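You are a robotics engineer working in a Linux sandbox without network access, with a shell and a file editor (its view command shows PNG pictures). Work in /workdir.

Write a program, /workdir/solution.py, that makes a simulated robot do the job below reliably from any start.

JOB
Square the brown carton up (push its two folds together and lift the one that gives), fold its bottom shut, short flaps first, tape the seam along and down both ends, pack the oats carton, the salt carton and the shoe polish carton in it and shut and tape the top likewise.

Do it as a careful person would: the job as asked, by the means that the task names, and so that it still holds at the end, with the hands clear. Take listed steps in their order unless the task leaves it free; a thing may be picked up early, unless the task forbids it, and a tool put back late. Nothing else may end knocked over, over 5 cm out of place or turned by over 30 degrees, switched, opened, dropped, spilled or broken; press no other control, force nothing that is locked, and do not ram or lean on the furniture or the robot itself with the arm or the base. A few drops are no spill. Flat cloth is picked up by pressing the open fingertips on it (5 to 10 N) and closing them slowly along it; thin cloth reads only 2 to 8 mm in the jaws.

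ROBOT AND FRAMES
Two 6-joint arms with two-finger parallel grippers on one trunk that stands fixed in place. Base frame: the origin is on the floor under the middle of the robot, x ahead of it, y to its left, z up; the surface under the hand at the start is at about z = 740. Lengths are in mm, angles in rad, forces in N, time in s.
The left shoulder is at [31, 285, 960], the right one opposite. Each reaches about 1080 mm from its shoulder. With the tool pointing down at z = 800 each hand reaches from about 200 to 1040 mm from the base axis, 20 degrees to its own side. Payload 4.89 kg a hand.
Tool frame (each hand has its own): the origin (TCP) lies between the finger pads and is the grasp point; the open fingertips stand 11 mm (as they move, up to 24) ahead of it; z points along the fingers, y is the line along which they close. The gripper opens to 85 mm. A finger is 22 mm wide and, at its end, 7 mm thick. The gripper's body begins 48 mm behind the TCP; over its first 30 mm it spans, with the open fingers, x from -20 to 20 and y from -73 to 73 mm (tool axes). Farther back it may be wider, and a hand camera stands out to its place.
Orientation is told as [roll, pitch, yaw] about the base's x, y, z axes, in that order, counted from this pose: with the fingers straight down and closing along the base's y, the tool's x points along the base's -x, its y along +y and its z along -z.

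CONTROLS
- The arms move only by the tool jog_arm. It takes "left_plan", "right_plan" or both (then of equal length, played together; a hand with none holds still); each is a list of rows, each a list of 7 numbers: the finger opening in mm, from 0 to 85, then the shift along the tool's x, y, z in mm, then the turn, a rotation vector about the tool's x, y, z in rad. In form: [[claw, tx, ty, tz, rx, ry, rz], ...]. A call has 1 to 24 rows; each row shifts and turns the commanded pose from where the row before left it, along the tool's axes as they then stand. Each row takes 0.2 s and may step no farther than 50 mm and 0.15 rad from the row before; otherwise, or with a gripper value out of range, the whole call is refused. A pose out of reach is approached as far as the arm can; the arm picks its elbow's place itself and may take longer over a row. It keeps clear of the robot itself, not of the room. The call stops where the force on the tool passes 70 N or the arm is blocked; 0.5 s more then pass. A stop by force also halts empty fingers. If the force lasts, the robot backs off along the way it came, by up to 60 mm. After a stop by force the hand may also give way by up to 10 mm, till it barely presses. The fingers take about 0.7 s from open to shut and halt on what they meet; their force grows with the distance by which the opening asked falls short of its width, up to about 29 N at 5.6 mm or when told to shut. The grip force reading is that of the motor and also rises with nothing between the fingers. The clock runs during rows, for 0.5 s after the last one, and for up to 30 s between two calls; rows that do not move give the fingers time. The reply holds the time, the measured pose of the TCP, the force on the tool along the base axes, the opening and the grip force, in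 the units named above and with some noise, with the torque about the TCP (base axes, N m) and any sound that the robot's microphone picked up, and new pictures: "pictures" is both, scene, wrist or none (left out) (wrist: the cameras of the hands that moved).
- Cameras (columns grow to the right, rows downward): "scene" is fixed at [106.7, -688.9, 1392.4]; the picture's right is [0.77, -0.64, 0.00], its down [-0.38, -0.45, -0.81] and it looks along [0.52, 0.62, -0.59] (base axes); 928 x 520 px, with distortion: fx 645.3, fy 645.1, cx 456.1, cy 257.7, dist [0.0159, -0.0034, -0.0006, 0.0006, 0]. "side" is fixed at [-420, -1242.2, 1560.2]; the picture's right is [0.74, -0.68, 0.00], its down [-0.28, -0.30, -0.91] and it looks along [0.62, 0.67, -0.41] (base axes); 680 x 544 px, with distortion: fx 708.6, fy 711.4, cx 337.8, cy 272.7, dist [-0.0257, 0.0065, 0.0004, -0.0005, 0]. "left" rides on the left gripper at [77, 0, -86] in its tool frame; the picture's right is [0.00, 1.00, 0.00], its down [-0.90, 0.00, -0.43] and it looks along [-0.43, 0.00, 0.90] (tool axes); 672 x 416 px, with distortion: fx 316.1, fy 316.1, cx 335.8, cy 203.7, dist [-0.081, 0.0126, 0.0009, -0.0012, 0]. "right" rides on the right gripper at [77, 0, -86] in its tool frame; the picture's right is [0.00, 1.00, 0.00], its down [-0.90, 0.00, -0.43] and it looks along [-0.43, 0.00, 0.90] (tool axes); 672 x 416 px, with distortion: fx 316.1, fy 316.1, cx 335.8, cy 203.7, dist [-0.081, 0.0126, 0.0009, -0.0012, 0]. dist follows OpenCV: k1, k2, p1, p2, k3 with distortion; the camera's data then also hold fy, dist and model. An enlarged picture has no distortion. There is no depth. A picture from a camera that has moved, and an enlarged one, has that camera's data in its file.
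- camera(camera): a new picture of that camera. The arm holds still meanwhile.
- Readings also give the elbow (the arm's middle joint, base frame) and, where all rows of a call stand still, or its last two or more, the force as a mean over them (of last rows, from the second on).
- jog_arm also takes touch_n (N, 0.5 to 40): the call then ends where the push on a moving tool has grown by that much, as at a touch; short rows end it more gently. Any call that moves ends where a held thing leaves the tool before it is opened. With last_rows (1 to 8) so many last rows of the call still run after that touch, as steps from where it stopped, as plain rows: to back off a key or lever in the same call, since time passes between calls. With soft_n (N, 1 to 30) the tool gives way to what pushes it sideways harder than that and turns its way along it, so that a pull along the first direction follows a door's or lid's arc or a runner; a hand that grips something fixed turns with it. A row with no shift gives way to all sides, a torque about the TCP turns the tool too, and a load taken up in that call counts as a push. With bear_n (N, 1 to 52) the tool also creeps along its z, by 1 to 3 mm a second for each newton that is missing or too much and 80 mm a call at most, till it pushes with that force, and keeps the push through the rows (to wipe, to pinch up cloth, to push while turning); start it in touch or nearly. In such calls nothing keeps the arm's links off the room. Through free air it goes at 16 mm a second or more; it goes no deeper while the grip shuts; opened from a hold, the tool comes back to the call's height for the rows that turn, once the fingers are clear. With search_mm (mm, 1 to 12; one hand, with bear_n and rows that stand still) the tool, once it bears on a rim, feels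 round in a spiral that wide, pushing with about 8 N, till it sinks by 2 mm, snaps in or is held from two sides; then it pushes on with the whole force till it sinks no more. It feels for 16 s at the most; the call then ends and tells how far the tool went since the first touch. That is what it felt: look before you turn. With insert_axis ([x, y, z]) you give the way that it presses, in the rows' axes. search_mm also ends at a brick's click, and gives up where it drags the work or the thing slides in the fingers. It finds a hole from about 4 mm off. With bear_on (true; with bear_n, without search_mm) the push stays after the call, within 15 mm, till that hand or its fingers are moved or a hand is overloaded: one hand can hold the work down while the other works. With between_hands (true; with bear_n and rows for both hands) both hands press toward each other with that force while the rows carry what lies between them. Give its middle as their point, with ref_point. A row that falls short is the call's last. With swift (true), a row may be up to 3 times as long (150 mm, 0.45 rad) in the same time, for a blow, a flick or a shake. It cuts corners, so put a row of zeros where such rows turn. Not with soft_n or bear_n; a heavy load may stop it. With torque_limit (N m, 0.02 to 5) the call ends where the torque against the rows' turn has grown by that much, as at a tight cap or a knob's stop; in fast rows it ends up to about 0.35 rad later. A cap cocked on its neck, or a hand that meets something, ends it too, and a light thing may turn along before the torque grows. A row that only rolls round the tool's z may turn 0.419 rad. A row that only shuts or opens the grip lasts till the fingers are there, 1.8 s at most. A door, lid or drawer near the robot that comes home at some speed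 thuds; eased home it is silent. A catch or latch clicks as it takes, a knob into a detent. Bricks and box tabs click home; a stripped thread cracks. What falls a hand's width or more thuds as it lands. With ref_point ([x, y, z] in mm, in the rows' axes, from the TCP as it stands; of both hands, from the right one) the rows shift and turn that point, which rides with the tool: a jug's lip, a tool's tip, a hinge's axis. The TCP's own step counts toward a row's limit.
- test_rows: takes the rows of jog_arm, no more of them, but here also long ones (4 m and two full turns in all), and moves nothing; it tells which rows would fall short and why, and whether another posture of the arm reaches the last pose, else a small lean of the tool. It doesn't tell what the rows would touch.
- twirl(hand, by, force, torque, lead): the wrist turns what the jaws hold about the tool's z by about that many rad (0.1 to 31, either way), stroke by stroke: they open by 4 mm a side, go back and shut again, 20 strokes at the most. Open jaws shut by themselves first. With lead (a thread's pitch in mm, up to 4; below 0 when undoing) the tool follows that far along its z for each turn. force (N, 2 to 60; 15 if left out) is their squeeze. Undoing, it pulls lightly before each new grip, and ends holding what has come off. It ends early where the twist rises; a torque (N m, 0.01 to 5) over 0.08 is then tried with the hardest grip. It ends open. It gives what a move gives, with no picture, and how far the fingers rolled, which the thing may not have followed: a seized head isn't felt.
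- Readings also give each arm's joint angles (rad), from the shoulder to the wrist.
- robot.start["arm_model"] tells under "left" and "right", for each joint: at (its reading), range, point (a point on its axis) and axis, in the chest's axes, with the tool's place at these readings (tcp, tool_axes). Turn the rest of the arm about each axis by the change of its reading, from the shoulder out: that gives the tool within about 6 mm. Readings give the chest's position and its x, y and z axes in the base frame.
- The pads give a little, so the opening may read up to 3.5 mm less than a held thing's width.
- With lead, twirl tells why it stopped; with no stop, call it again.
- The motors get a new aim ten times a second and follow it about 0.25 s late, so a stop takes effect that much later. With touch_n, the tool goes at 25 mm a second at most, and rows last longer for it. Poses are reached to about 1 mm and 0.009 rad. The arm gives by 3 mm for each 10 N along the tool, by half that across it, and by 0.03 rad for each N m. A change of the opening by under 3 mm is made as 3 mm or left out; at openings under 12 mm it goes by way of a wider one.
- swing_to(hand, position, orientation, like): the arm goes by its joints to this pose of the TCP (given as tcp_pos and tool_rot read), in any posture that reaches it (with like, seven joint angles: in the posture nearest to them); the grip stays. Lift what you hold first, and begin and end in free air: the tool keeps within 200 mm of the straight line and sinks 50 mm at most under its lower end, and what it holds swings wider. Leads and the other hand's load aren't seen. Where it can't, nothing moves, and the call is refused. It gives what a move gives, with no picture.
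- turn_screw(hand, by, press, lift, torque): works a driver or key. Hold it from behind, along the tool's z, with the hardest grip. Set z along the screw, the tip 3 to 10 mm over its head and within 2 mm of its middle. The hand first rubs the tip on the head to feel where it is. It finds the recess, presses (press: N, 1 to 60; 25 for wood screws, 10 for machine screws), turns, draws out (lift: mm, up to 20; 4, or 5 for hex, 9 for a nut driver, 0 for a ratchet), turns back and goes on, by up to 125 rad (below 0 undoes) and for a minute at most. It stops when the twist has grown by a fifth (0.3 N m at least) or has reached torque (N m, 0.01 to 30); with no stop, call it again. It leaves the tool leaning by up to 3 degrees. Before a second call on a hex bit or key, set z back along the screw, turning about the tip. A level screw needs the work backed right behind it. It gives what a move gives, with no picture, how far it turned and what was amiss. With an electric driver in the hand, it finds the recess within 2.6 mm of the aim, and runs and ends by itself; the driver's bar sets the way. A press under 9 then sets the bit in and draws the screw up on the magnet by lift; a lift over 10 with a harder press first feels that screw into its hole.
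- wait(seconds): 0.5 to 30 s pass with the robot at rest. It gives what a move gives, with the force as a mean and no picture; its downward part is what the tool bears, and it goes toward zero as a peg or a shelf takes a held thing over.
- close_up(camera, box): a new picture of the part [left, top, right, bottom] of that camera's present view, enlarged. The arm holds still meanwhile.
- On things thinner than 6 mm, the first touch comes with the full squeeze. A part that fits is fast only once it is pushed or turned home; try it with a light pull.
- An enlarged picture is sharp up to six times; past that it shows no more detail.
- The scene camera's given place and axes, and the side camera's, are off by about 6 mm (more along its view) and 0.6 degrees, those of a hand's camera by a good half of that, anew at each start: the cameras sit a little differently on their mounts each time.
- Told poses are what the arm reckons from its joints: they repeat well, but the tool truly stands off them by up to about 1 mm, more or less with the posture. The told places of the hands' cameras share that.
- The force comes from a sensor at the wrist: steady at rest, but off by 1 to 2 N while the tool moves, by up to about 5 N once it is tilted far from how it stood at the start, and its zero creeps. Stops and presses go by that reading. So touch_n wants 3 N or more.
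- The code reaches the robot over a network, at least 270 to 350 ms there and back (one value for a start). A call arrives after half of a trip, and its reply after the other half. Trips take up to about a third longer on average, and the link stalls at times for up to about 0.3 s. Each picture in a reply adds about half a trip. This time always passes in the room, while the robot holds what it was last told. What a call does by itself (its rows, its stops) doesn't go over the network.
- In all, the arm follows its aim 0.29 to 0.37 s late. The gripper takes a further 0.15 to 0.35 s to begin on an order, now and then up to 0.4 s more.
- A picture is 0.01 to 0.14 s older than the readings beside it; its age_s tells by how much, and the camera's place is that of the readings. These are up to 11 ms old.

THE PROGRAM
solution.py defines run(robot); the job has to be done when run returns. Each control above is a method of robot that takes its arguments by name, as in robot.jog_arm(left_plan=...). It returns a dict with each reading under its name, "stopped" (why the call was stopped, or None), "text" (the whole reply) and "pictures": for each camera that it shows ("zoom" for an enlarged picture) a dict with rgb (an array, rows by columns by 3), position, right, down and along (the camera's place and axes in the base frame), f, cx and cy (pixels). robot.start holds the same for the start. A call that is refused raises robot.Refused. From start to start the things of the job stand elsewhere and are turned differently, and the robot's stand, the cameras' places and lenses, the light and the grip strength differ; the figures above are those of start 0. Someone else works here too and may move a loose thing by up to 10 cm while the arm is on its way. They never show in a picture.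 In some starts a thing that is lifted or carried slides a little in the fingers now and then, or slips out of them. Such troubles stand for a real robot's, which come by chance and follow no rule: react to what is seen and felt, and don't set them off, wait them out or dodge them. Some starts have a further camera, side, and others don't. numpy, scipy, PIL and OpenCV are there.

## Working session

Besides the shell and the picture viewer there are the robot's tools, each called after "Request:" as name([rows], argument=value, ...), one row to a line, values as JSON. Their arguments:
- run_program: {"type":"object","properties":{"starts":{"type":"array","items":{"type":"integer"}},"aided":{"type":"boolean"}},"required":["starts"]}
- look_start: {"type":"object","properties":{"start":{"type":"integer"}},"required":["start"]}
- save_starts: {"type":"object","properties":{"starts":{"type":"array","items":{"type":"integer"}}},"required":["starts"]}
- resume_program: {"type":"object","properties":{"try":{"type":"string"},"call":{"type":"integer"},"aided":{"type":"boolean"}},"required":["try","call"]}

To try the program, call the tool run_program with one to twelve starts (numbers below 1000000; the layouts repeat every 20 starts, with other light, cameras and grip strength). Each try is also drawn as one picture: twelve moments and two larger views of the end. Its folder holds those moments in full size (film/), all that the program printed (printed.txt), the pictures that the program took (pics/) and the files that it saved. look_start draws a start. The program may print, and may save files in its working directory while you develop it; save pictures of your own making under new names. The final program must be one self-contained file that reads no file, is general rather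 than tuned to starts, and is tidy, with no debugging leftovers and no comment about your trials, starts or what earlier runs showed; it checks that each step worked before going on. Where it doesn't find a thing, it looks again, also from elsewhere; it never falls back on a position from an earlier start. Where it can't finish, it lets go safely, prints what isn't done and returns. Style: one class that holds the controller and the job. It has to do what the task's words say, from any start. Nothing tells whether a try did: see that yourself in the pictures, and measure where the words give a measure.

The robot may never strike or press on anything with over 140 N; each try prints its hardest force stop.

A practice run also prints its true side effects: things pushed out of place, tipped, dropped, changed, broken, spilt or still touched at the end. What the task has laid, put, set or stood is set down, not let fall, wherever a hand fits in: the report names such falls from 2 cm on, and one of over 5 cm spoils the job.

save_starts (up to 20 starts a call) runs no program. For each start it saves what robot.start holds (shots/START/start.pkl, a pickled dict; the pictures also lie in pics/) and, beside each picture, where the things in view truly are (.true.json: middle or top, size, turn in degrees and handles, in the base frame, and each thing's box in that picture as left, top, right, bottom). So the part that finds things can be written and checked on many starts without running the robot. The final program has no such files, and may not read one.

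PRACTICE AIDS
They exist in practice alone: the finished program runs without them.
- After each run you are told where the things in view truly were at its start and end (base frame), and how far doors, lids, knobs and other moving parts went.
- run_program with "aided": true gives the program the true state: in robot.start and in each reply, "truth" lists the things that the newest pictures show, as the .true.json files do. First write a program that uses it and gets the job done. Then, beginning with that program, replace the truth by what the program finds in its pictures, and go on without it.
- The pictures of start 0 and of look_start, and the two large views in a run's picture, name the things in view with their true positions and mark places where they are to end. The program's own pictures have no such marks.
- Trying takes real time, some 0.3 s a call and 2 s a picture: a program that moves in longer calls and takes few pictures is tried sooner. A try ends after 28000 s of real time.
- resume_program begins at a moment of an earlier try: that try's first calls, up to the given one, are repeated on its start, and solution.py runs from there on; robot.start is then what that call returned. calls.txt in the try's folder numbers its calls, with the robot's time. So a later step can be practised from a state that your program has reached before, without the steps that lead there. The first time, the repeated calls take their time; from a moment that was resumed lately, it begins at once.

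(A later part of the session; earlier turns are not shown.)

```bash
cd /workdir; cat src/c_see.py
```

```text
    # ------------------------------------------------------------------ seeing

    def view(self, hand):
        return self.read_picture(hand, self.robot.camera(camera=hand)["pictures"][hand])

    def read_picture(self, hand, picture):
        """A hand camera's picture with its geometry and the kind of each pixel."""
        view = {
            "hand": hand,
            "place": np.array(picture["position"], float),
            "axes": np.array([picture[key] for key in ("right", "down", "along")], float),
            "focal": np.array([picture["f"], picture.get("fy", picture["f"])]),
            "centre": np.array([picture["cx"], picture["cy"]]),
            "lens": picture.get("dist", (0.0,) * 5),
        }
        colour = np.log(cv2.GaussianBlur(np.float32(picture["rgb"]), (0, 0), 0.7) + 4.0)
        light = colour[..., 1]
        tone = np.dstack([colour[..., 0] - light, colour[..., 2] - light, light])
        greenish = tone[(tone[..., 0] < -0.15) & (tone[..., 1] < 0.02) & (light > 3.8)]
        if len(greenish) > 0.04 * light.size or hand not in self.green:
            self.green[hand] = np.median(greenish, axis=0)
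        red, blue, light = np.moveaxis(tone - self.green[hand], 2, 0)
        kinds = np.full(light.shape, OTHER, np.uint8)
        kinds[light > 0.15] = WHITE
        kinds[light < -0.55] = DARK
        green = np.uint8((red < 0.13) & (red + blue < 0.14) & (blue > -0.17) & (light > -0.9))
        kinds[cv2.morphologyEx(green, cv2.MORPH_OPEN, np.ones((5, 5), np.uint8)) > 0] = TABLE
        kinds[(red > 0.24) & (blue < -0.08) & (light > -1.2)] = CARD
        kinds[(red > 0.36) & (blue > 0.12)] = PINK
        kinds[(red > 0.4) & (blue < -0.48)] = AMBER
        kinds[(red > 0.72) & (blue > -0.25) & (blue < 0.25 * red)] = RED
        position, axes = self.pose(hand)
        inner = self.reading[hand + "_finger_gap"] / 2
        tip = tip_reach(2 * inner)
        for side in (1, -1):
            finger = [[x * half, side * y, z] for x in (1, -1) for half, y, z in (
                (14, inner - 3, tip + 3), (14, inner + 11, tip + 3), (22, inner + 26, tip - 40),
                (22, inner - 12, tip - 45), (22, 78, -55), (22, 0, -62))]
            hull = cv2.convexHull(np.int32(self.project(view, position + finger @ axes.T)))
            cv2.fillConvexPoly(kinds, hull, HIDDEN)
        return dict(view, kinds=kinds, red=red, blue=blue, light=light)

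    def project(self, view, points):
        """Pixels of points in the base frame."""
        mount = self.mount[view["hand"]]
        axes = Rotation.from_rotvec(np.radians(mount[3:])).as_matrix() @ view["axes"]
        local = (points - view["place"]) @ axes.T + mount[:3]
        x, y = np.moveaxis(np.clip(local[..., :2] / np.maximum(local[..., 2:], 1.0), -4, 4), -1, 0)
        k1, k2, p1, p2, _ = view["lens"]
        square = np.minimum(x * x + y * y, 2.5)
        gain = 1 + k1 * square + k2 * square ** 2
        bent = np.stack([x * gain + 2 * p1 * x * y + p2 * (square + 2 * x * x),
                         y * gain + 2 * p2 * x * y + p1 * (square + 2 * y * y)], axis=-1)
        return bent * view["focal"] + view["centre"]

    def sample(self, view, points, layer="kinds"):
        column, row = np.moveaxis(np.rint(self.project(view, points)).astype(int), -1, 0)
        rows, columns = view["kinds"].shape
        seen = (column >= 0) & (column < columns) & (row >= 0) & (row < rows)
        return np.where(seen, view[layer][np.clip(row, 0, rows - 1), np.clip(column, 0, columns - 1)], HIDDEN)

    def grid(self, height):
        cells = np.moveaxis(np.indices(MAP_CELLS), 0, -1) * CELL + MAP_CORNER
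        return np.dstack([cells, np.full(MAP_CELLS, self.table + height)])

    def top_views(self, views, height):
        """What each view shows on the map's cells at a height over the table."""
        grid = self.grid(height)
        return np.array([self.sample(view, grid) for view in views])

    @staticmethod
    def share(tops, kinds):
        return np.isin(tops, kinds).sum(axis=0) / np.maximum((tops != HIDDEN).sum(axis=0), 1)

    @staticmethod
    def edge_points(faces):
        parts = np.linspace(0.08, 0.92, 8)[:, None]
        return (faces[:, :, None] + parts * (np.roll(faces, -1, axis=1) - faces)[:, :, None]).reshape(-1, 3)

    def match_outline(self, view, faces, sides, reach):
        """Pair the points on a model's outline with the nearest edges across it in a view."""
        points = self.edge_points(faces)
        pixels = self.project(view, points)
        along = np.repeat(np.diff(pixels.reshape(-1, 8, 2)[:, ::7], axis=1)[:, 0], 8, axis=0)
        length = np.linalg.norm(along, axis=1)
        normals = along[:, ::-1] * [1, -1] / np.maximum(length, 1e-6)[:, None]
        shape = np.zeros(view["kinds"].shape, np.float32)
        for polygon in pixels.reshape(len(faces), -1, 2):
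            corners = np.int32(np.round(cv2.convexHull(np.float32(polygon)) * 8))
            cv2.fillConvexPoly(shape, corners, 1.0, shift=3)

        def across(image, offsets):
            at = np.float32(pixels[:, None] + offsets[:, None] * normals[:, None])
            return cv2.remap(image, at[..., 0], at[..., 1], cv2.INTER_LINEAR)

        cover = across(shape, np.array([-2.5, 2.5]))
        normals *= np.sign(cover[:, 0] - cover[:, 1])[:, None]
        outline = (abs(cover[:, 0] - cover[:, 1]) > 0.9) & (length > 4)
        outline &= across(np.float32(view["kinds"] != HIDDEN), np.array([-4.0, 4.0])).min(axis=1) > 0.9
        offsets = np.arange(-reach - 3, reach + 3.1, 0.5)
        profile = across(sides, offsets)
        steps = cv2.filter2D(profile, -1, np.float32([[1] * 6 + [0] + [-1] * 6]) / 12)[:, 6:-6]
        best = np.argmax(steps - 0.15 * abs(offsets[6:-6]) / reach, axis=1)
        found = np.flatnonzero(outline & (steps[np.arange(len(best)), best] > 0.62))
        edges = pixels[found] + offsets[6:-6][best[found], None] * normals[found]
        return found, normals[found], edges, int(outline.sum())

    def fit(self, views, model, guess, spread, inside, outside, reaches=(12, 8, 5, 3)):
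        """Fit a model's outline to the views; gives its values and the share of it that was met."""
        sides = [np.float32(np.isin(view["kinds"], inside)) - np.isin(view["kinds"], outside) for view in views]
        values = guess = np.array(guess, float)

        def misses(values):
            points = self.edge_points(model(values))
            return [((self.project(view, points[found]) - edges) * normals).sum(axis=1)
                    for view, (found, normals, edges, _) in zip(views, matches)]

        def cost(values):
            softened = np.concatenate(misses(values)) / scale
            return np.r_[np.sign(softened) * np.sqrt(np.log1p(softened ** 2)), 0.7 * (values - guess) / spread]

        for reach in reaches:
            faces, scale = model(values), max(1.0, reach / 4)
            matches = [self.match_outline(view, faces, image, reach) for view, image in zip(views, sides)]
            values = values + least_squares(lambda change: cost(values + change), np.zeros(len(guess)),
                                            x_scale=spread, max_nfev=12).x
        met = sum((abs(miss) < 2.0).sum() for miss in misses(values))
        return values, met / max(sum(match[3] for match in matches), 30)

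    @staticmethod
    def best_matches(layers, yaws, count):
        """Places (x, y, yaw) where patterns of points lie best on maps; layers are (map, points, weight)."""
        scores = []
        for yaw in yaws:
            score = 0.0
            for image, points, weight in layers:
                cells = np.rint(points @ turn(Z, yaw).T / CELL).astype(int)
                half = abs(cells).max()
                kernel = np.zeros((2 * half + 1,) * 2, np.float32)
                np.add.at(kernel, (cells[:, 0] + half, cells[:, 1] + half), weight / len(points))
                score = score + cv2.filter2D(np.float32(image), -1, kernel, borderType=cv2.BORDER_CONSTANT)
            scores.append(score)
        scores, places = np.array(scores), []
        for _ in range(count):
            index, row, column = np.unravel_index(np.argmax(scores), scores.shape)
            places.append(np.r_[MAP_CORNER + CELL * np.array([row, column]), yaws[index]])
            scores[:, max(row - 12, 0):row + 13, max(column - 12, 0):column + 13] = -np.inf
        return places

    @staticmethod
    def border(half_x, half_y):
        points = patch(half_x, half_y)
        return points[(abs(points[:, :2]) > [half_x - 1, half_y - 1]).any(axis=1)]

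    def guess_flat(self, views):
        card = self.share(self.top_views(views, 7.0), (CARD,))
        layers = [(card, patch(200, 131), 1.0), (card, self.border(214, 145), -0.5)]
        return self.best_matches(layers, np.arange(-180.0, 0.0, 4.0), 1)[0]

    def find_flat(self, views, calibrate=False):
        """Middle and yaw of the flat carton; it can also serve to true up the cameras' mounts."""
        def model(values):
            if calibrate:
                self.mount = {"left": values[3:9], "right": values[9:]}
            return placed(flat_faces(), values[0], values[1], self.table, values[2])

        spread = [15.0, 15.0, 5.0] + calibrate * 2 * [2.5, 2.5, 3.0, 0.3, 0.3, 0.3]
        guess = np.r_[self.guess_flat(views), self.mount["left"], self.mount["right"]][:len(spread)]
        values, met = self.fit(views, model, guess, spread, (CARD,), (TABLE, OTHER, WHITE, PINK))
        model(values)
        return values[:3] if met > 0.6 else None

    def on_good(self, points, place):
        """Points of a good, given from the middle of its foot, when that is at (x, y, yaw, rise over the table)."""
        return placed(points, place[0], place[1], self.table + place[3], place[2])

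    def fit_good(self, views, good, colours, reaches):
        """Fit the outline of a good: (x, y, yaw, rise over the table, length, width, height)."""
        faces = box_faces(good[4:] * [-0.5, -0.5, 0.0], good[4:] * [0.5, 0.5, 1.0])
        outside = [kind for kind in (TABLE, CARD, PINK, WHITE, DARK) if kind not in colours]
        inside = [kind for kind in range(OTHER, DARK + 1) if kind not in outside]
        place, met = self.fit(views, lambda place: self.on_good(faces, np.r_[place, good[3]]), good[:3],
                              [10.0, 10.0, 10.0], inside, outside, reaches)
        return np.r_[place, good[3:]], met

    def guess_good(self, views, size, rise, colours, near):
        """The three likeliest places of a good that rests in one way, each with a score."""
        half = np.array(size) / 2
        face, ring = patch(*half[:2] - 4), self.border(*half[:2] + 10)
        tops = self.top_views(views, rise + size[2])
        table = np.minimum(2 * self.share(tops, (TABLE,)), 1.0)
        colour = self.share(tops, colours)
        if near is not None:
            colour -= 3.0 * ((np.linalg.norm(self.grid(0.0)[..., :2] - near[:2], axis=2) > 300) | (self.headroom == 0))
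        layers = [(colour, face, 0.4), (table, face, -1.0), (table, ring, 1.0)]
        for guess in self.best_matches(layers, np.arange(0.0, 180.0, 10.0), 3):
            good, met = self.fit_good(views, np.r_[guess, rise, size], colours, (8, 5, 3))
            top, around = ([self.sample(view, self.on_good(points, good)) for view in views]
                           for points in (face + size[2] * Z, ring + half[2] * Z))
            coloured = self.share(np.concatenate(top), colours)
            apart = np.any(np.equal(around, TABLE), axis=0).mean()
            yield (met + 0.5 * apart + min(coloured, 0.4)) * (coloured > 0.25), good

    def find_good(self, views, name, near=None):
        """A good that lies flat anywhere on the table; near a place also on another face or on another good."""
        (length, width, height), colours = GOODS[name]
        rests = [((length, width, height), 0.0, 0.0), ((length, width, height), 35.0, 0.15),
                 ((length, height, width), 0.0, 0.1), ((width, height, length), 0.0, 0.1)]
        score, *good = max((score - doubt, *good) for size, rise, doubt in rests[:1 if near is None else 4]
                           for score, good in self.guess_good(views, size, rise, colours, near))
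        return np.array(good) if score > (1.2 if near is None else 1.2 - 0.1 * len(views)) else None

    def gun_at(self, points, place, rest):
        """Points of the gun where they are when it rests at a place."""
        axes, height, _ = GUN_RESTS[rest]
        return placed(points @ axes.T, place[0], place[1], self.table + height, place[2])

    def gun_likeness(self, views, place, rest):
        """Draw the gun's red and amber parts; gives the share of each that the views bear out, and their size."""
        agreed, drawn = np.zeros((2, 2))
        parts = [(self.gun_at(points, place, rest), kind) for points, kind in gun_parts()]
        axle = turn(Z, place[2]) @ GUN_RESTS[rest][0][:, 2]
        for view in views:
            picture = np.full_like(view["kinds"], HIDDEN)
            towards = view["place"] - self.gun_at(np.zeros(3), place, rest)
            for points, kind in parts[::1 if towards @ axle > 0 else -1]:
                cv2.fillConvexPoly(picture, cv2.convexHull(np.int32(self.project(view, points))), kind)
            for index, kinds in enumerate(((RED, PINK), (AMBER, CARD))):
                seen = view["kinds"][(picture == kinds[0]) & (view["kinds"] != HIDDEN)]
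                agreed[index] += np.sum(seen == kinds[0]) + 0.5 * np.sum(seen == kinds[1])
                drawn[index] += len(seen)
        return agreed / np.maximum(drawn, 200.0), drawn

    def find_gun(self, views):
        """Middle and yaw of the tape gun that lies the right way up."""
        hub, handle = (self.top_views(views, GUN_LYING + height) for height in (22.0, 8.0))
        sides = np.concatenate([patch(45, 1, (-120, side)) for side in (22, -22)])
        layers = [(self.share(handle, (RED, PINK)), patch(58, 7, GUN_HANDLE), 1.0),
                  (self.share(handle, (TABLE,)), sides, 0.5),
                  (self.share(hub, (RED,)), patch(23, 23, GUN_ROLL), 1.0),
                  (self.share(hub, (AMBER,)), disc(GUN_ROLL, 45.0, (0.0,)), 1.0)]
        guess = self.best_matches(layers, np.arange(-180.0, 180.0, 4.0), 1)[0]
        faces = gun_faces()
        place, met = self.fit(views, lambda place: self.gun_at(faces, place, UPRIGHT), guess,
                              [10.0, 10.0, 5.0], *GUN_KINDS)
        return place if met > 0.5 else None

    def guess_gun(self, views, rolls, rest):
        """The three likeliest places of the gun in one rest, given spots where its roll may be."""
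        marks = [(np.outer(np.linspace(-165.0, -65.0, 6), X), (RED,)),
                 (disc(GUN_ROLL, 45.0, (-15.0,))[:10], (AMBER, RED)),
                 (GUN_ROLLER + np.outer(np.linspace(-15.0, 15.0, 3), Z), (AMBER,))]
        places = [np.r_[-self.gun_at(GUN_ROLL, (0.0, 0.0, yaw), rest)[:2], yaw] for yaw in range(0, 360, 6)]
        scores = np.array([
            sum(np.isin(self.sample(view, rolls[:, None] + self.gun_at(points, place, rest)), kinds).mean(axis=1)
                for view in views for points, kinds in marks) for place in places])
        for _ in range(3):
            index, roll = np.unravel_index(np.argmax(scores), scores.shape)
            yield places[index] + rolls[roll]
            scores[np.arange(index - 2, index + 3) % len(places)] = 0.0

    def find_fallen_gun(self, views):
        """Middle and yaw of the tape gun however it rests on the table, and the way that it rests."""
        amber = cv2.blur(np.float32(self.share(self.top_views(views, 45.0), (AMBER,))), (35, 35))
        rolls = self.grid(0.0)[::2, ::2][amber[::2, ::2] >= 0.4 * amber.max()] * [1, 1, 0]
        faces, found = gun_faces(53.0, (-22.0, -8.0, 8.0, 22.0)), []
        for rest in range(len(GUN_RESTS)):
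            for guess in self.guess_gun(views, rolls[::len(rolls) // 900 + 1], rest):
                place, _ = self.fit(views, lambda place: self.gun_at(faces, place, rest), guess,
                                    [10.0, 10.0, 6.0], (RED, PINK, AMBER), (TABLE, CARD, DARK))
                shares, sizes = self.gun_likeness(views, place, rest)
                found.append(((shares - 0.5) @ sizes, min(shares), rest, *place))
        _, share, rest, *place = max(found)
        return (np.array(place), rest) if share > 0.4 else None

    def find_carton(self, views, guess, flaps, flap_spread):
        """The squared carton near a guess of it, with its shear and its upper flaps' angles."""
        def model(values):
            x, y, yaw, shear = values[:4]
            faces = carton_faces(values[4:], 90.0 if guess["stance"] == "upright" else 0.0)
            faces = faces @ np.array([[1, 0, 0], [cos(shear), sin(shear), 0], [0, 0, 1]])
            if guess["stance"] == "lying":
                return placed(faces @ turn(X, 90).T, x, y, self.table + HALF_WIDTH * sin(shear), yaw)
            return placed(faces, x, y, guess["middle"][2], yaw)

        spread = [20.0, 20.0, 6.0, 10.0 if guess["stance"] == "lying" else 2.0, *flap_spread]
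        best, best_met = None, 0.0
        for offset in [np.zeros(3)] + [70.0 * heading(yaw) for yaw in range(0, 360, 60)]:
            start = [*(guess["middle"] + offset)[:2], guess["yaw"], guess["shear"], *flaps]
            values, met = self.fit(views, model, start, spread, (CARD, AMBER),
                                   (TABLE, OTHER, WHITE, PINK, DARK), (30, 18, 10, 6, 3))
            if met > best_met:
                best, best_met = values, met
            if met > 0.75:
                break
        if best_met < 0.55:
            return None
        middle = np.r_[best[:2], guess["middle"][2]]
        return dict(guess, middle=middle, yaw=best[2], shear=best[3], flaps=best[4:])

    def look(self, **poses):
        self.travel(**{hand: self.within_reach(hand, pose) for hand, pose in poses.items()})
        return [self.view(hand) for hand in poses]

    def search(self, what, find, target, hands=HANDS, out=330.0, over=400.0):
        """Look at a place from one side after another until the thing is found."""
        views = []
        for side, farther in ((135.0, 1.0), (90.0, 1.0), (170.0, 1.25)):
            places = {"left": heading(side), "right": heading(-side)}
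            views = views[-2:] + self.look(**{
                hand: looking(target + out * places[hand] + farther * over * Z, target) for hand in hands})
            found = find(views)
            if found is not None:
                return found
        raise Trouble(f"the {what} was not found")

    def see_carton(self, flaps=(0.0,) * 4, flap_spread=(6.0,) * 4, hands=HANDS):
        self.carton = self.search("carton", lambda views: self.find_carton(views, self.carton, flaps, flap_spread),
                                  self.carton["middle"] + 10.0 * Z, hands)

    def survey(self):
        """Find the carton, the goods, the gun and the free part of the table."""
        def over(x, y, to_y):
            return looking(np.array([x, y, self.table + 540.0]), np.array([x, to_y, self.table]))

        views = self.look(left=over(620.0, 60.0, -130.0), right=over(620.0, -400.0, -250.0))
        x, y, _ = self.guess_flat(views)
        views += self.look(left=over(620.0, y + 520.0, y + 360.0), right=over(620.0, y - 560.0, y - 400.0))
        for angle in (135.0, 165.0, 100.0):
            middle = np.array([x, y, self.table])
            views += self.look(**{hand: looking(middle + 330.0 * heading(side * angle) + 460.0 * Z, middle)
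                                  for hand, side in zip(HANDS, (1, -1))})
            self.flat = self.find_flat(views, calibrate=True)
            self.goods = {name: self.find_good(views, name) for name in GOODS}
            self.gun = self.find_gun(views)
            if all(found is not None for found in (self.flat, self.gun, *self.goods.values())):
                return self.map_table(views)
        raise Trouble("the carton, the tape gun or one of the goods was not found")

    def cells(self, points):
        cells = np.rint((points[..., :2] - MAP_CORNER) / CELL).astype(int)
        return tuple(np.moveaxis(np.clip(cells, 0, np.array(MAP_CELLS) - 1), -1, 0))

    def footprint(self, points, place, margin):
        mask = np.zeros(MAP_CELLS, np.uint8)
        mask[self.cells(placed(points, place[0], place[1], 0.0, place[2]))] = 1
        return distance_to(mask > 0) <= margin

    def low_things(self, margin):
        """The cells that lie within a margin of the gun or of a good."""
        gun = np.concatenate([patch(65, 12, GUN_HANDLE), patch(55, 55, GUN_ROLL), patch(30, 22, (105, -22))])
        things = [(gun, self.gun)] + [(patch(*good[4:6] / 2 - 4), good) for good in self.goods.values()]
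        return np.any([self.footprint(points, place, margin) for points, place in things], axis=0)

    def map_table(self, views):
        """Note the table's near edge, and for each cell the distance to a tall thing and to any thing."""
        free = self.share(self.top_views(views, 0.0), (TABLE,)) > 0.3
        free |= self.footprint(patch(207, 137), self.flat, 9.0)
        free = cv2.morphologyEx(np.uint8(free), cv2.MORPH_OPEN, np.ones((3, 3), np.uint8)) > 0
        column = self.cells(self.flat)[1]
        first = int(np.median(np.argmax(free[:, max(column - 110, 0):column + 110], axis=0)))
        self.near_edge = MAP_CORNER[0] + CELL * first
        free[:first + 4] = True
        tall = cv2.morphologyEx(np.uint8(~free & ~self.low_things(40.0)), cv2.MORPH_OPEN, np.ones((7, 7), np.uint8))
        self.headroom = distance_to(tall > 0)
        self.room = np.minimum(self.headroom, distance_to(self.low_things(7.0)))

    def watch_goods(self):
        """Look again at the goods, which may have been moved."""
        middle = np.r_[np.mean([good[:2] for good in self.goods.values()], axis=0), self.table]
        views = self.look(left=looking(middle + 110.0 * heading(135.0) + 430.0 * Z, middle))
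        for name, near in self.goods.items():
            found = self.find_good(views, name, near)
            self.goods[name] = near if found is None else found
        self.room = np.minimum(self.headroom, distance_to(self.low_things(7.0)))

    def crowding(self, room, points, place, wanted):
        """By how much points about a place (x, y, yaw) lack the wanted room, summed over them."""
        spots = placed(points, place[0], place[1], 0.0, place[2])
        return np.maximum(wanted - room[self.cells(spots)], 0.0).sum()

    def from_carton(self, spots):
        """The shortest level ways from the standing carton to spots of the table."""
        axes = turn(Z, self.carton["yaw"])
        local = (spots - self.carton["middle"]) @ axes
        half = np.array([HALF_LENGTH, HALF_WIDTH, np.inf])
        return (local - np.clip(local, -half, half)) @ axes.T

    def room_at(self, spots):
        """How far spots of the table are from the carton, from other tall things and from the table's edges."""
        return np.min([self.headroom[self.cells(spots)], np.linalg.norm(self.from_carton(spots), axis=-1),
                       spots[..., 0] - self.near_edge], axis=0)

    def is_cramped(self, pose):
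        """Whether the carton is in the way of a hand that points down."""
        outline = np.concatenate([patch(20, 70), patch(75, 25, (20, 0))])
        return np.linalg.norm(self.from_carton(pose[0] + outline @ pose[1].T), axis=1).min() < 8.0

    def way_aside(self, spot, others, parts):
        """The level shift from a spot that has the most room at these parts of it, and tool axes for making it."""
        def room(shift):
            spots = spot + np.outer(parts, shift)
            return np.min([self.room_at(spots), *(np.linalg.norm(spots[:, :2] - at, axis=1) - 40.0 for at in others)])

        shift = max((80.0 * heading(yaw) for yaw in range(0, 360, 20)), key=room)
        return shift, leaning(unit(self.from_carton(spot) + 0.01 * shift), 25.0)

    def draw_aside(self, hand, top, others=()):
        """Press on the top of a thing that the fingers cannot get at, and draw it by a shift to a freer spot."""
        shift, axes = self.way_aside(top, others, [1.0])
        self.travel(**{hand: tip_at(top + 100.0 * Z, axes, 0.0, x=11)})
        if not self.move(**{hand: tip_at(np.r_[top[:2], self.table + 15.0], axes, 0.0, x=11)}, step=2.5, touch=4.0):
            return np.zeros(2)
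        self.stroke(hand, shift)
        self.move(**{hand: shifted(self.aim[hand], 30.0 * Z)})
        return shift[:2]

    def lay_down(self, hand, top, others):
        """Tip a good that stands on end over by its top; gives the shift by which it moves."""
        shift, axes = self.way_aside(top, others, [-0.7, 1.0])
        above, behind, beyond = (tip_at(top + part * shift + height * Z, axes, 0.0)
                                 for part, height in ((-0.7, 60.0), (-0.7, -20.0), (0.6, -20.0)))
        self.travel(**{hand: above})
        self.move(**{hand: [behind, beyond]}, step=5.0, touch=6.0)
        self.move(**{hand: shifted(self.aim[hand], 30.0 * Z)})
        return shift[:2]
```

```bash
cd /workdir; cat src/d_square.py src/e_flaps.py src/f_gun.py; cat dev.py t.py mk.sh mv.sh endpics.sh
```

```text
    # ------------------------------------------------------------------ squaring

    def squaring_place(self):
        """The nearest place for the flat carton with room for the fingers at both folds and for the wrist to turn."""
        fingers = np.concatenate([patch(19, 48, (side * (HALF_FLAT + 23), 0)) for side in (1, -1)])
        outline = self.border(HALF_FLAT, 137)
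        walls = self.border(HALF_FLAT + 30, 55)

        def cost(change):
            place = self.flat + change
            overhang = self.near_edge + 15 - placed(walls, place[0], place[1], 0.0, place[2])[:, 0].min()
            rubbing = max(self.crowding(self.room, outline, self.flat + part * change, 6.0) for part in (0.3, 0.6, 1))
            twist = self.twist("right", flank(np.r_[place[:2], self.table], place[2], 55.0, 200.0, 1))
            return (self.crowding(self.room, fingers, place, 9.0) + rubbing + 3.0 * max(overhang, 0.0)
                    + self.crowding(self.headroom, outline, place, 15.0) + 8.0 * max(wrap(twist, 90.0) - 166.0, 0.0)
                    + 0.1 * np.hypot(*change[:2]) + 0.3 * abs(change[2]) + 8.0 * change.any())

        shifts = np.arange(-120.0, 121.0, 10.0)
        spins = np.array([0.0, 0.5, 1.0]) * (-90.0 - self.flat[2])
        return self.flat + min((np.array([x, y, spin]) for x in shifts for y in shifts for spin in spins), key=cost)

    def slide_flat(self, goal):
        """Press on the flat carton with both hands and slide it to a place."""
        def pressing(place, height):
            u = heading(place[2])
            return {hand: tip_at(np.r_[place[:2], self.table + height] + side * 150.0 * u, leaning(side * u), 60.0)
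                    for hand, side in zip(HANDS, (-1, 1))}

        self.travel(**pressing(self.flat, 25.0))
        sunk = {hand: self.feel_down(hand, 25.0) for hand in HANDS}
        path = [pressing(place, 25.0) for place in np.linspace(self.flat, goal, 6)]
        self.move(**{hand: [shifted(poses[hand], -(sunk[hand] + 1.5) * Z) for poses in path] for hand in HANDS},
                  step=12.0, loaded=True)
        self.flat = self.search("flat carton", self.find_flat, np.r_[goal[:2], self.table])
        if np.linalg.norm(self.flat - goal) > 25.0:
            raise Trouble("the flat carton did not slide along")

    def reach_folds(self):
        """Bring a hand's fingers against each fold of the flat carton, just over the table."""
        u = heading(self.flat[2])
        middle = np.r_[self.flat[:2], self.table]
        sides = dict(zip(HANDS, (-u, u)))
        self.travel(**{hand: tip_at(middle + (HALF_FLAT + 9) * out + 70.0 * Z, leaning(out), 60.0, x=-11)
                       for hand, out in sides.items()})
        seen = self.find_flat([self.view(hand) for hand in HANDS])
        if seen is not None and np.linalg.norm(seen - self.flat) > 12.0:
            raise Trouble("the flat carton has been moved")
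        if self.move(**{hand: shifted(self.aim[hand], -60.0 * Z) for hand in HANDS}, step=5.0, touch=6.0):
            raise Trouble("something lies under the fingers")
        sunk = [self.feel_down(hand, 18.0) for hand in HANDS]
        if np.ptp(sunk) > 4.0:
            raise Trouble("something lies under the fingers")
        self.table += 10.0 - np.mean(sunk)
        self.move(**{hand: shifted(self.aim[hand], 2.0 * Z) for hand in HANDS})
        if not self.move(**{hand: shifted(self.aim[hand], -16.0 * out) for hand, out in sides.items()},
                         step=1.5, touch=5.0):
            raise Trouble("the folds were not felt")

    def lift_fold(self):
        """Push the two folds together, lift the right one and bend the tube past square."""
        u = heading(self.flat[2])
        folds = {hand: self.aim[hand][0] + self.aim[hand][1] @ [-11.0, 0.0, tip_reach(60.0)] for hand in HANDS}
        hinge = folds["right"] - SHORT_WALL * u + 1.5 * Z

        def stop(angle):
            lean = np.interp(angle, [55, 95], [0, 35])
            slide = np.interp(angle, [20, 70], [0, 110]) + min(8.0, 48.0 / angle)
            return tip_at(folds["left"] + slide * u + 22.0 * sin(lean) * Z, leaning(-u, lean), 60.0, x=-11)

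        def lifter(angle):
            fold = hinge + SHORT_WALL * (cos(angle) * u + sin(angle) * Z)
            push = np.clip(48.0 / angle, 2.0, 8.0) * unit(fold - hinge + LONG_WALL * u)
            slide = np.interp(angle, [20, 70], [0, 110])
            lean = np.interp(angle, [0, 50, 95, 135], [0, 12, 44, 56])
            return tip_at(fold - push + slide * u, leaning(u, -lean), 60.0, x=-11,
                          back=np.interp(angle, [50, 95], [9, 14]))

        self.move(left=shifted(self.aim["left"], 8.0 * u), right=shifted(self.aim["right"], -8.0 * u),
                  step=2.0, loaded=True)
        angles = [3, 4, 5, 6, 8, 10, 13, 16, *range(20, 101, 4)]
        self.move(left=[stop(angle) for angle in angles], right=[lifter(angle) for angle in angles], loaded=True)
        away = shifted(stop(100), -20.0 * u + 15.0 * Z)
        self.move(left=[away, shifted(away, -150.0 * u + 220.0 * Z)], loaded=True)
        self.move(right=[lifter(angle) for angle in range(104, 129, 4)], loaded=True)
        self.robot.wait(seconds=3.0)
        self.move(right=[lifter(angle) for angle in range(124, 55, -4)], loaded=True)
        self.move(right=shifted(self.aim["right"], 15.0 * u + 60.0 * Z))
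        middle = hinge + (110.0 - LONG_WALL / 2 + 20.0) * u
        self.carton = {"stance": "lying", "middle": np.r_[middle[:2], self.table + HALF_WIDTH],
                       "yaw": self.flat[2], "shear": 76.0}

    def square(self):
        for _ in range(4):
            with suppress(Trouble):
                goal = self.squaring_place()
                if np.any(goal != self.flat):
                    self.slide_flat(goal)
                self.reach_folds()
                self.lift_fold()
                self.see_carton()
                if self.carton["shear"] > 60.0:
                    return
            self.survey()
        raise Trouble("the carton did not open")

    # ------------------------------------------------------------------ turning the carton

    def work_place(self):
        """Where the carton is shut: in easy reach, wholly on the table and clear of other things."""
        turning = np.concatenate([patch(124, 140), patch(175, 55)])
        standing = patch(165, 90)
        wrist = patch(15, 20, (290, -15))

        def cost(place):
            return (self.crowding(self.room, turning, (*place, -90.0), 10.0)
                    + self.crowding(self.room, standing, (*place, SEAM_YAW), 15.0)
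                    + self.crowding(self.headroom, wrist, (*place, SEAM_YAW), 8.0)
                    + 0.5 * max(self.near_edge + 160.0 - place[0], 0.0)
                    + 5.0 * max(self.near_edge + 125.0 - place[0], 0.0)
                    + 2.0 * max(np.linalg.norm(place - self.shoulder["left"][:2]) - 850.0, 0.0)
                    + 0.3 * abs(place[0] - 600.0) + 0.1 * abs(place[1] + 180.0))

        return np.array(min(((x, y) for x in np.arange(480.0, 741.0, 10.0) for y in np.arange(-360.0, 1.0, 10.0)),
                            key=cost))

    def attempt(self, step, *arguments):
        """Do a step on the squared carton; where it fails, lift the hands, look again and try anew."""
        for _ in range(2):
            with suppress(Trouble):
                return step(*arguments)
            self.stand_down()
            self.see_carton(self.carton["flaps"], (15.0,) * 4)
        return step(*arguments)

    def flanking(self, stations, **options):
        """Move both hands along the end walls; stations are (middle, yaw, roll, distance out)."""
        self.move(*([flank(*station, side) for station in stations] for side in (-1, 1)), **options)

    def handle(self, moves):
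        """Take the carton between both hands for each move, a new yaw and a stance or None, and tick it off."""
        self.watch_goods()
        place = self.work_place()
        heights = {"lying": HALF_WIDTH, "bottom up": HALF_HEIGHT + FLAP, "upright": SHUT}
        above = self.carton["middle"] + 70.0 * Z
        self.travel(*(flank(above, self.carton["yaw"], 0.0, 160.0, side) for side in (-1, 1)))
        while moves:
            (yaw, stance), middle, was = moves[0], self.carton["middle"], self.carton["yaw"]
            roll, tumble = (55.0, 90.0) if stance else (0.0, 0.0)
            stance = stance or self.carton["stance"]
            self.flanking([(middle + 30.0 * Z, was, roll, 155.0), (middle, was, roll, 145.0)])
            free = self.force("right") - self.force("left")
            self.flanking([(middle, was, roll, 119.0)], step=3.0, loaded=True)
            if (self.force("right") - self.force("left") - free) @ heading(was) < 10.0:
                raise Trouble("the carton is not between the hands")
            before, after = heights[self.carton["stance"]], heights[stance]
            lifted = np.r_[place, middle[2] + 10.0]
            path = [(middle + 10.0 * Z + part * (lifted - middle - 10.0 * Z), was + part * (yaw - was), roll, 119.0)
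                    for part in np.linspace(0, 1, 9)]
            path += [(np.r_[place, self.table + 10.0 + before * cos(angle) + after * sin(angle)],
                      yaw, roll - angle, 119.0) for angle in np.arange(6.0, tumble + 1, 6.0)]
            self.flanking(path, step=20.0, loaded=True)
            middle = np.r_[place, self.table + after]
            self.flanking([(middle, yaw, roll - tumble, 119.0), (middle, yaw, roll - tumble, 135.0)],
                          step=3.0, loaded=True)
            self.flanking([(middle, yaw, roll - tumble, 145.0), (middle + 30.0 * Z, yaw, roll - tumble, 155.0)])
            flaps = np.zeros(4) if tumble else self.carton["flaps"]
            self.carton = {"stance": stance, "middle": middle, "yaw": yaw, "shear": 90.0, "flaps": flaps}
            moves.pop(0)
        self.see_carton()

    def stand_bottom_up(self):
        self.attempt(self.handle, [(-90.0, "bottom up"), (SEAM_YAW, None)])

    def stand_upright(self):
        self.attempt(self.handle, [(-90.0, None), (-90.0, "lying"), (-90.0, "upright"), (SEAM_YAW, None)])

    # ------------------------------------------------------------------ flaps

    def carton_axes(self):
        u = heading(self.carton["yaw"])
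        return self.carton["middle"], u, np.cross(Z, u)

    def on_flap(self, out, hinge, angle, radius, aside=0.0):
        """A point on the outer face of the upper flap on one side, and the face's normal."""
        normal = sin(angle) * Z + cos(angle) * out
        along = cos(angle) * Z - sin(angle) * out
        return (self.carton["middle"] + hinge[0] * out + hinge[1] * Z + radius * along + 2.0 * normal + aside, normal)

    def pushing_flap(self, out, hinge, angle, radius, lean, aside=0.0):
        """Shut fingers with the edge of their tips that leads against a flap's face."""
        point, normal = self.on_flap(out, hinge, angle, radius, aside)
        axes = leaning(out, lean)
        return tip_at(point + 11.0 * abs(axes[:, 0] @ normal) * normal, axes, 0.0)

    def crease_short_flaps(self):
        """Bend both short flaps over at once, so that their pushes cancel."""
        _, u, _ = self.carton_axes()
        sides = dict(zip(HANDS, (-u, u)))

        def bending(angle, out):
            point, _ = self.on_flap(out, SHORT_HINGE, angle, 62.0 if angle <= 90 else 40.0)
            return tip_at(point, leaning(out), 0.0, x=-11 if angle <= 90 else 11)

        self.travel(**{hand: shifted(bending(0, out), 28.0 * out) for hand, out in sides.items()})
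        angles = [*range(0, 91, 6), 96, 101]
        self.move(**{hand: [bending(angle, out) for angle in angles] for hand, out in sides.items()},
                  step=8.0, loaded=True)
        self.move(**{hand: [bending(angle, out) for angle in (90, 75, 60, 45, 35)] for hand, out in sides.items()},
                  step=12.0)
        self.see_carton((55.0, 55.0, 0.0, 0.0), (15.0, 15.0, 6.0, 6.0))
        if min(self.carton["flaps"][:2]) < 30.0:
            raise Trouble("a short flap stands open")

    def fold_long_flap(self, hand, out, start, aside):
        """Press a long flap down by its edge, which does not slide the light carton, and hold it."""
        def edge(angle):
            return tip_at(self.on_flap(out, LONG_HINGE, angle, FLAP, aside)[0], leaning(out, 25.0), 0.0)

        self.travel(**{hand: shifted(edge(start), 14.0 * Z)}, clear=self.carton["middle"][2] - self.table + 200.0)
        path = [edge(angle) for angle in np.arange(start, 66.0, 5.0)]
        path += [self.pushing_flap(out, LONG_HINGE, angle, 75.0, 25.0, aside) for angle in (70, 80, 90)]
        if self.move(**{hand: path}, step=6.0, touch=18.0, loaded=True):
            raise Trouble("a long flap is jammed")

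    def release_long_flap(self, hand, out, aside):
        path = [self.pushing_flap(out, LONG_HINGE, angle, 75.0, 25.0, aside) for angle in (70, 50, 35)]
        self.move(**{hand: path + [shifted(path[-1], 70.0 * Z + 40.0 * out + 3.0 * aside)]}, step=25.0)

    def fold_far_flap(self):
        """Hold both short flaps shut and fold a long one over them; it then keeps them down."""
        _, u, v = self.carton_axes()
        far, near = self.carton["flaps"][2:]

        def pusher(angle, radius):
            return self.pushing_flap(-u, SHORT_HINGE, angle, radius, 40.0)

        def holder(angle, radius):
            point, _ = self.on_flap(u, SHORT_HINGE, angle, radius, -45.0 * v)
            return tip_at(point - 42.5 * u, leaning(-v), 85.0)

        self.travel(left=shifted(pusher(45, 45.0), 25.0 * Z), right=shifted(holder(45, 62.0), 25.0 * Z))
        self.move(left=pusher(52, 45.0), right=holder(52, 62.0), step=10.0)
        jammed = self.move(left=[pusher(angle, 42.0) for angle in (70, 80, 93)], step=8.0, touch=18.0, loaded=True)
        if jammed or self.move(right=[holder(68, 66.0), holder(80, 75.0), holder(92, 79.5)],
                               step=8.0, touch=18.0, loaded=True):
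            raise Trouble("a short flap is jammed")
        self.move(left=shifted(self.aim["left"], -40.0 * u + 80.0 * Z))
        self.fold_long_flap("left", v, far, -50.0 * u)
        self.move(right=shifted(self.aim["right"], 130.0 * Z - 60.0 * v))
        self.release_long_flap("left", v, -50.0 * u)
        self.see_carton((80.0, 80.0, 46.0, near), (8.0, 8.0, 12.0, 6.0))
        if self.carton["flaps"][2] < 30.0:
            raise Trouble("a long flap stands open")

    def fold_near_flap(self):
        _, u, v = self.carton_axes()
        self.fold_long_flap("right", -v, self.carton["flaps"][3], 0.0 * u)
        self.release_long_flap("right", -v, 0.0 * u)
        self.see_carton((80.0, 80.0, 46.0, 46.0), (8.0, 8.0, 12.0, 12.0))
        if self.carton["flaps"][3] < 30.0:
            raise Trouble("a long flap stands open")

    def fold_flaps(self):
        for step in (self.crease_short_flaps, self.fold_far_flap, self.fold_near_flap):
            self.attempt(step)

    # ------------------------------------------------------------------ the tape gun

    def gun_pose(self, point, axes, at):
        """The right hand's pose that gives the held gun these axes, with one point of it at a place."""
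        origin, held = self.gun_in_hand
        tool = axes @ held.T
        return at - tool @ (origin + held @ point), tool

    def gun_over(self, place, pitch, clear):
        """The held gun over a place (x, y, yaw), nose down by a pitch and so clear of the table."""
        axes = turn(Z, place[2]) @ turn(Y, pitch)
        return self.gun_pose(np.zeros(3), axes, np.r_[place[:2], self.table + clear - (GUN_HULL @ axes[2]).min()])

    def gun_is_firm(self):
        """Measure how the gun sits in the hand, and tell whether it has kept its place in the fingers."""
        view, (position, tool) = self.view("right"), self.pose("right")

        def holding(slide, sink, droop, aside=0.0, skew=0.0):
            axes = GUN_HELD @ turn(Y, droop) @ turn(Z, skew)
            return GUN_HELD @ [slide, aside, sink] - axes @ GUN_GRIP, axes

        def model(values):
            origin, axes = holding(*values)
            return position + (origin + gun_faces() @ axes.T) @ tool.T

        for slide in (0.0, 30.0, -25.0, 60.0, 85.0):
            values, met = self.fit([view], model, [slide, 0.0, 0.0, 0.0, 0.0], [8.0, 5.0, 8.0, 1.0, 2.0],
                                   *GUN_KINDS, (30, 18, 10, 5, 3))
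            if met > 0.6:
                break
        self.gun_in_hand = holding(*values[:3]) if met > 0.6 else holding(75.0, 0.0, 0.0)
        return met > 0.6 and np.all(abs(values[:3]) < [20.0, 9.0, 8.0])

    def see_gun(self):
        """Find the gun, and tell how it rests."""
        def find(views):
            place = self.find_gun(views)
            if place is not None and np.all(self.gun_likeness(views, place, UPRIGHT)[0] > [0.6, 0.35]):
                return place, UPRIGHT
            return self.find_fallen_gun(views) if len(views) > 1 else None

        for _ in range(2):
            target = np.r_[self.gun[:2], self.table + GUN_LYING]
            self.gun, rest = self.search("tape gun", find, target, ("right",), out=200.0, over=340.0)
            if np.linalg.norm(self.gun[:2] - target[:2]) < 70.0:
                break
        return rest

    def grip_gun(self):
        """Come down on the gun where it was seen and shut the fingers on its handle."""
        if not self.move(right=self.gun_over(self.gun, 0.0, 0.0), step=4.0, touch=6.0):
            if 17.0 < self.grip("right", 0.0) < 42.0:
                self.held["right"] = "tape gun"
        return self.held["right"] is not None

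    def take_gun(self):
        """Grip the gun by its handle, from behind, so that it does not droop."""
        for _ in range(4):
            if self.see_gun() != UPRIGHT:
                continue
            self.gun_home, self.gun_in_hand = self.gun, (-GUN_HELD @ GUN_GRIP, GUN_HELD)
            self.travel(right=(*self.gun_over(self.gun, 0.0, 70.0), 60.0))
            if self.grip_gun() and self.gun_is_firm():
                return
            self.let_go("right", 60.0)
        raise Trouble("the tape gun could not be taken")

    def turning_place(self):
        """The freest spot of the table by the carton's far end."""
        middle, u, v = self.carton_axes()
        spots = self.grid(0.0).reshape(-1, 3)
        away = np.linalg.norm((spots - middle - 220.0 * u + 220.0 * v)[:, :2], axis=1)
        return spots[np.argmax(np.minimum(self.room_at(spots), 175.0) - 0.4 * away), :2]

    def gun_way(self):
        """Way points from the gun's place to the carton's far end, with the gun's nose kept low."""
        start = np.r_[self.turning_place(), wrap(self.gun_home[2], GUN_YAW)]
        end = np.r_[start[:2], wrap(self.carton["yaw"] - 90.0, GUN_YAW)]
        stations = ([(self.gun_home, 0.0), (self.gun_home, 8.0), (start, 8.0)]
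                    + [(spot, 20.0) for spot in np.linspace(start, end, 15)]
                    + [(end, pitch) for pitch in (35.0, 50.0, 70.0, 90.0)])
        return [self.gun_over(spot, pitch, 18.0) for spot, pitch in stations]

    def put_gun_back(self):
        self.move(right=self.gun_way()[::-1], step=30.0)
        self.move(right=self.gun_over(self.gun_home, 0.0, -6.0), step=1.5, touch=4.0)
        self.let_go("right", 60.0)

    def draw_gun(self, rest):
        """Draw a fallen gun by its handle: an upright one to its place, any other to the free spot to right it."""
        axes, height, yaw = GUN_RESTS[rest]
        grip = GUN_DRAWN * axes[:, 0] + (height - GUN_LYING) * Z
        back = 180.0 * (yaw > 180.0)
        tool = leaning(heading(back))
        self.gun_in_hand = -tool.T @ [grip[0], 0.0, max(grip[2], 0.0)], tool.T
        hover = *self.gun_over(self.gun, 0.0, 60.0), 72.0
        if self.is_cramped(hover):
            roll = placed(axes @ GUN_ROLL, self.gun[0], self.gun[1], self.table + height, self.gun[2])
            self.draw_aside("right", np.r_[roll[:2], 2.0 * roll[2] - self.table])
            return
        self.travel(right=hover)
        if not self.grip_gun():
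            return
        towards = -turn(Z, yaw) @ axes[:, 2] * [1, 1, 0]
        start = np.r_[self.turning_place(), wrap(self.gun[2], GUN_YAW + back)]
        end = np.r_[start[:2], wrap(yaw, GUN_YAW + back)]
        goal = self.gun_home if rest == UPRIGHT else end - 0.8 * height * towards
        way, self.gun = [self.gun, *np.linspace(start, end, 15), goal], goal
        self.move(right=[self.gun_over(spot, 12.0, 2.0) for spot in way] + [self.gun_over(self.gun, 0.0, 2.0)],
                  step=25.0, loaded=True)
        if rest == FLIPPED:
            self.vault_gun()
        elif rest != UPRIGHT:
            self.tip_gun(towards)

    def vault_gun(self):
        """Turn the gun over its nose; the table then swings it through between the fingers."""
        def vaulting(pitch, clear):
            place = self.gun - min(0.8 * pitch, GUN_NOSE * (1.0 + cos(pitch))) * heading(self.gun[2])
            return self.gun_over(place, pitch, clear)[0], self.gun_over(place, min(pitch, 110, 250 - pitch), clear)[1]

        self.let_go("right", 45.0, 0.0)
        tool = leaning(X, -35.0)
        self.gun_in_hand = -GUN_TAIL * tool[0], tool.T
        if self.grip_gun():
            self.move(right=[vaulting(pitch, 8.0) for pitch in range(10, 111, 20)]
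                      + [vaulting(pitch, 1.0) for pitch in range(110, 181, 10)], step=25.0, loaded=True)

    def tip_gun(self, towards):
        """Tip the gun from its edge so far that it settles on its side."""
        position, tool = self.aim["right"]
        edge = np.r_[position[:2], self.table + 2.0] + GUN_LYING * towards
        tips = [turn(np.cross(Z, towards), angle) for angle in (20, 40, 55)]
        self.move(right=[(edge + tip @ (position - edge), tip @ tool) for tip in tips], step=20.0, loaded=True)

    def recover_gun(self):
        """Find the gun that fell from the hand, and bring it back to its place."""
        for _ in range(14):
            position, tool = self.pose("right")
            self.gun = position + tool @ self.gun_in_hand[0]
            self.let_go("right", 60.0)
            rest = self.see_gun()
            off = self.gun - self.gun_home
            if rest == UPRIGHT and np.hypot(*off[:2]) < 30.0 and abs(wrap(off[2])) < 12.0:
                return
            with suppress(Slipped):
                self.draw_gun(rest)
        raise Trouble("the tape gun fell and could not be laid back")


import pickle
TRUTH=False
np.set_printoptions(precision=1,suppress=True,linewidth=220)
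def tsum(r):
    t=r.get('truth') or []
    if isinstance(t,dict): t=t['things']
    T={x['name']:x for x in t}; o=''
    P=lambda n:np.array(T['brown carton'+n]['centre'],float)
    for a,b in((' left wall',' right wall'),('',' back wall')):
        if 'brown carton'+a in T and 'brown carton'+b in T: o+='c%s '%((P(a)+P(b))/2); break
    if 'brown carton' in T: o+='y%s t%s '%(T['brown carton']['yaw'],T['brown carton']['tilt'])
    for n in sorted(T):
        if n.startswith('brown carton ') and 'now' in T[n] and abs(T[n]['now'])>1.5: o+=''.join(x[0] for x in n.split()[2:4])+'=%.0f '%T[n]['now']
    return o,T
LOG=[]
def _ti(s,*a):
    import inspect
    Exception.__init__(s,*a); print('[%d %s: %s]'%(LOG[0].n,'<'.join([x.function for x in inspect.stack()[1:5] if x.function not in('move','run')][:2]),str(a[0])[:90]),end=' ')
Trouble.__init__=Slipped.__init__=_ti
class Spy:
    """robot wrapper: counts calls, logs moves to a file"""
    def __init__(s,r): s.r=r; s.Refused=r.Refused; LOG.append(s); s.start=r.start; s.n=0; s.f=open('moves.txt','w'); s.truth={}; s.was={}
    def __getattr__(s,k):
        def f(**a):
            o=getattr(s.r,k)(**a); s.n+=1; s.last=o
            import inspect; st=[x.function for x in inspect.stack()[1:6] if x.function not in('move','flanking','run','<listcomp>','<dictcomp>','work','steady_force')]
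            t='%d %s %s'%(s.n,k[:3],'<'.join(st[:2]))
            if k=='jog_arm':
                for h in HANDS:
                    if h+'_plan' in a: t+=' | %s%s F%s g%.0f/%.0f'%(h[0],np.array(o[h+'_tcp_pos']).round().astype(int),np.array(o[h+'_ft_force']),o[h+'_finger_gap'],o[h+'_grip_force'])
                if 'out of reach' in o['text']: t+=' REACH '+o['text'].split('as the arm can:')[1].split('\n')[0]; print('[%d reach %s]'%(s.n,st[0]),end=' ')
                if o['stopped']: t+=' STOP '+o['stopped'][11:58]
                if TRUTH: t+=' '+tsum(o)[0]
                t+=''.join(' %s=%s'%(x,o[x]) for x in o if 'sound' in x or 'hear' in x)
            elif k=='wait': t+=' mean l%s r%s %s'%(np.array(o['left_ft_force']),np.array(o['right_ft_force']),o.get('heard',''))
            else: x,T=tsum(o); s.truth.update(T); t+=' '+x
            for n,x in tsum(o)[1].items():
                if n in('oats carton','salt carton','shoe polish carton','red tape gun'):
                    q=np.r_[x['centre'],x['yaw'],x.get('tilt',0)]
                    if n not in s.was or abs(q-s.was[n]).max()>2.5: t+=' @%s%s'%(n[:4],q.round().astype(int)); s.was[n]=q
            s.f.write(t+'\n'); s.f.flush(); return o
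        return f
class Dev(CartonPacker):
    def view(s,h):
        r=s.robot.camera(camera=h); s.shots.append((h,r['pictures'][h],{k:v for k,v in s.reading.items() if k not in('pictures','truth')},r.get('truth'),s.robot.n))
        return s.read_picture(h,r['pictures'][h])
    def fit(s,*a):
        r=CartonPacker.fit(s,*a); s.met=r[1]; return r
    def see_carton(s,*a,**k):
        CartonPacker.see_carton(s,*a,**k); c=s.carton
        print(s.robot.n,'see',c['stance'],c['middle'],'y%.1f sh%.0f'%(c['yaw'],c['shear']),c['flaps'],'met %.2f'%s.met,'|',tsum({'truth':list(s.robot.truth.values())})[0],file=s.robot.f)
    def find_flat(s,v,calibrate=False):
        r=CartonPacker.find_flat(s,v,calibrate)
        if not calibrate: print('%d see flat'%s.robot.n,r,s.flat,'met %.2f'%s.met,file=s.robot.f)
        return r
    def tape_lies(s):
        r=CartonPacker.tape_lies(s); print('' if r else '[%d no tape] '%s.robot.n,end=''); return r
    def gun_is_firm(s):
        r=CartonPacker.gun_is_firm(s); print('' if r else '[%d not firm met %.2f] '%(s.robot.n,s.met),end=''); return r
    def draw_gun(s,r): print('[%d draw_gun %d]'%(s.robot.n,r),end=' '); CartonPacker.draw_gun(s,r)
    def draw_aside(s,*a): print('[%d aside]'%s.robot.n,end=' '); return CartonPacker.draw_aside(s,*a)
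    def lay_down(s,*a): print('[%d lay]'%s.robot.n,end=' '); return CartonPacker.lay_down(s,*a)
def ends(p):
    m,u,v=p.carton_axes()
    p.look(left=looking(m-330*u+260*Z,m-100*u),right=looking(m+300*u-80*v+300*Z,m+100*u))
KEEP=lambda p:{k:v for k,v in p.__dict__.items() if k not in('robot','reading','shots')}
def run(robot):
    p=Dev(Spy(robot)); p.shots=[]
    if RESUME:
        C=[pickle.load(open('/workdir/runs/%s.pkl'%f,'rb')) for f in RESUME]
        p.__dict__.update(min(C,key=lambda c:sum(np.linalg.norm(c['aim'][h][0]-p.pose(h)[0]) for h in HANDS))); p.robot.n=p.n; p.goods={k:p.goods[k] if len(p.goods[k])==7 else np.insert(p.goods[k],3,0.) for k in GOODS if k in p.goods}
    try:
        for i,name in enumerate(STEPS):
            name(p) if callable(name) else getattr(p,name)()
            p.n=p.robot.n; print(p.n,end='; '); pickle.dump(KEEP(p),open('state%d.pkl'%p.n,'wb'))
    except (Trouble,Slipped) as e:
        import traceback; print('FAILED',[x.name for x in traceback.extract_tb(e.__traceback__)][1:]); open('last.txt','w').write(p.robot.last['text'])
    finally: pickle.dump(p.shots,open('shots.pkl','wb'))
RESUME=None; TRUTH=True
STEPS=['survey','square','stand_bottom_up','fold_flaps','tape','stand_upright','pack','fold_flaps','tape']
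#!/bin/bash
cat src/*.py "$@" > solution.py; python lint.py
#!/bin/bash
# mv.sh RUN FROM TO [full]
awk -v a=$2 -v b=$3 '$1>=a && $1<=b' runs/$1/moves.txt | grep -v ' cam ' | sed -E 's/ t[0-9]+ / /; s/[blr]w=[0-9]+ //g; s/<(lay_tape|tape|pack_good|pack|fold_flaps|<module>)//; s/ jog//; s/STOP [^:]*: the force on the[a-z ]*/TOUCH /; s/ +/ /g; s/\[ /[/g' | { [ -z "$4" ] && sed -E 's/[a-z][bt]=[-0-9]+ //g' || cat; } | cut -c1-170
#!/bin/bash
python - "$@" <<'P'
import cv2,glob,sys,numpy as np
f=sum([sorted(glob.glob(f'runs/{r}/pics/*.png'))[-2:] for r in sys.argv[1:]],[])
cv2.imwrite('tmp/m.png',np.hstack([cv2.resize(cv2.imread(x)[30:300,210:470],None,fx=1.3,fy=1.3,interpolation=cv2.INTER_CUBIC) for x in f]))
P
```

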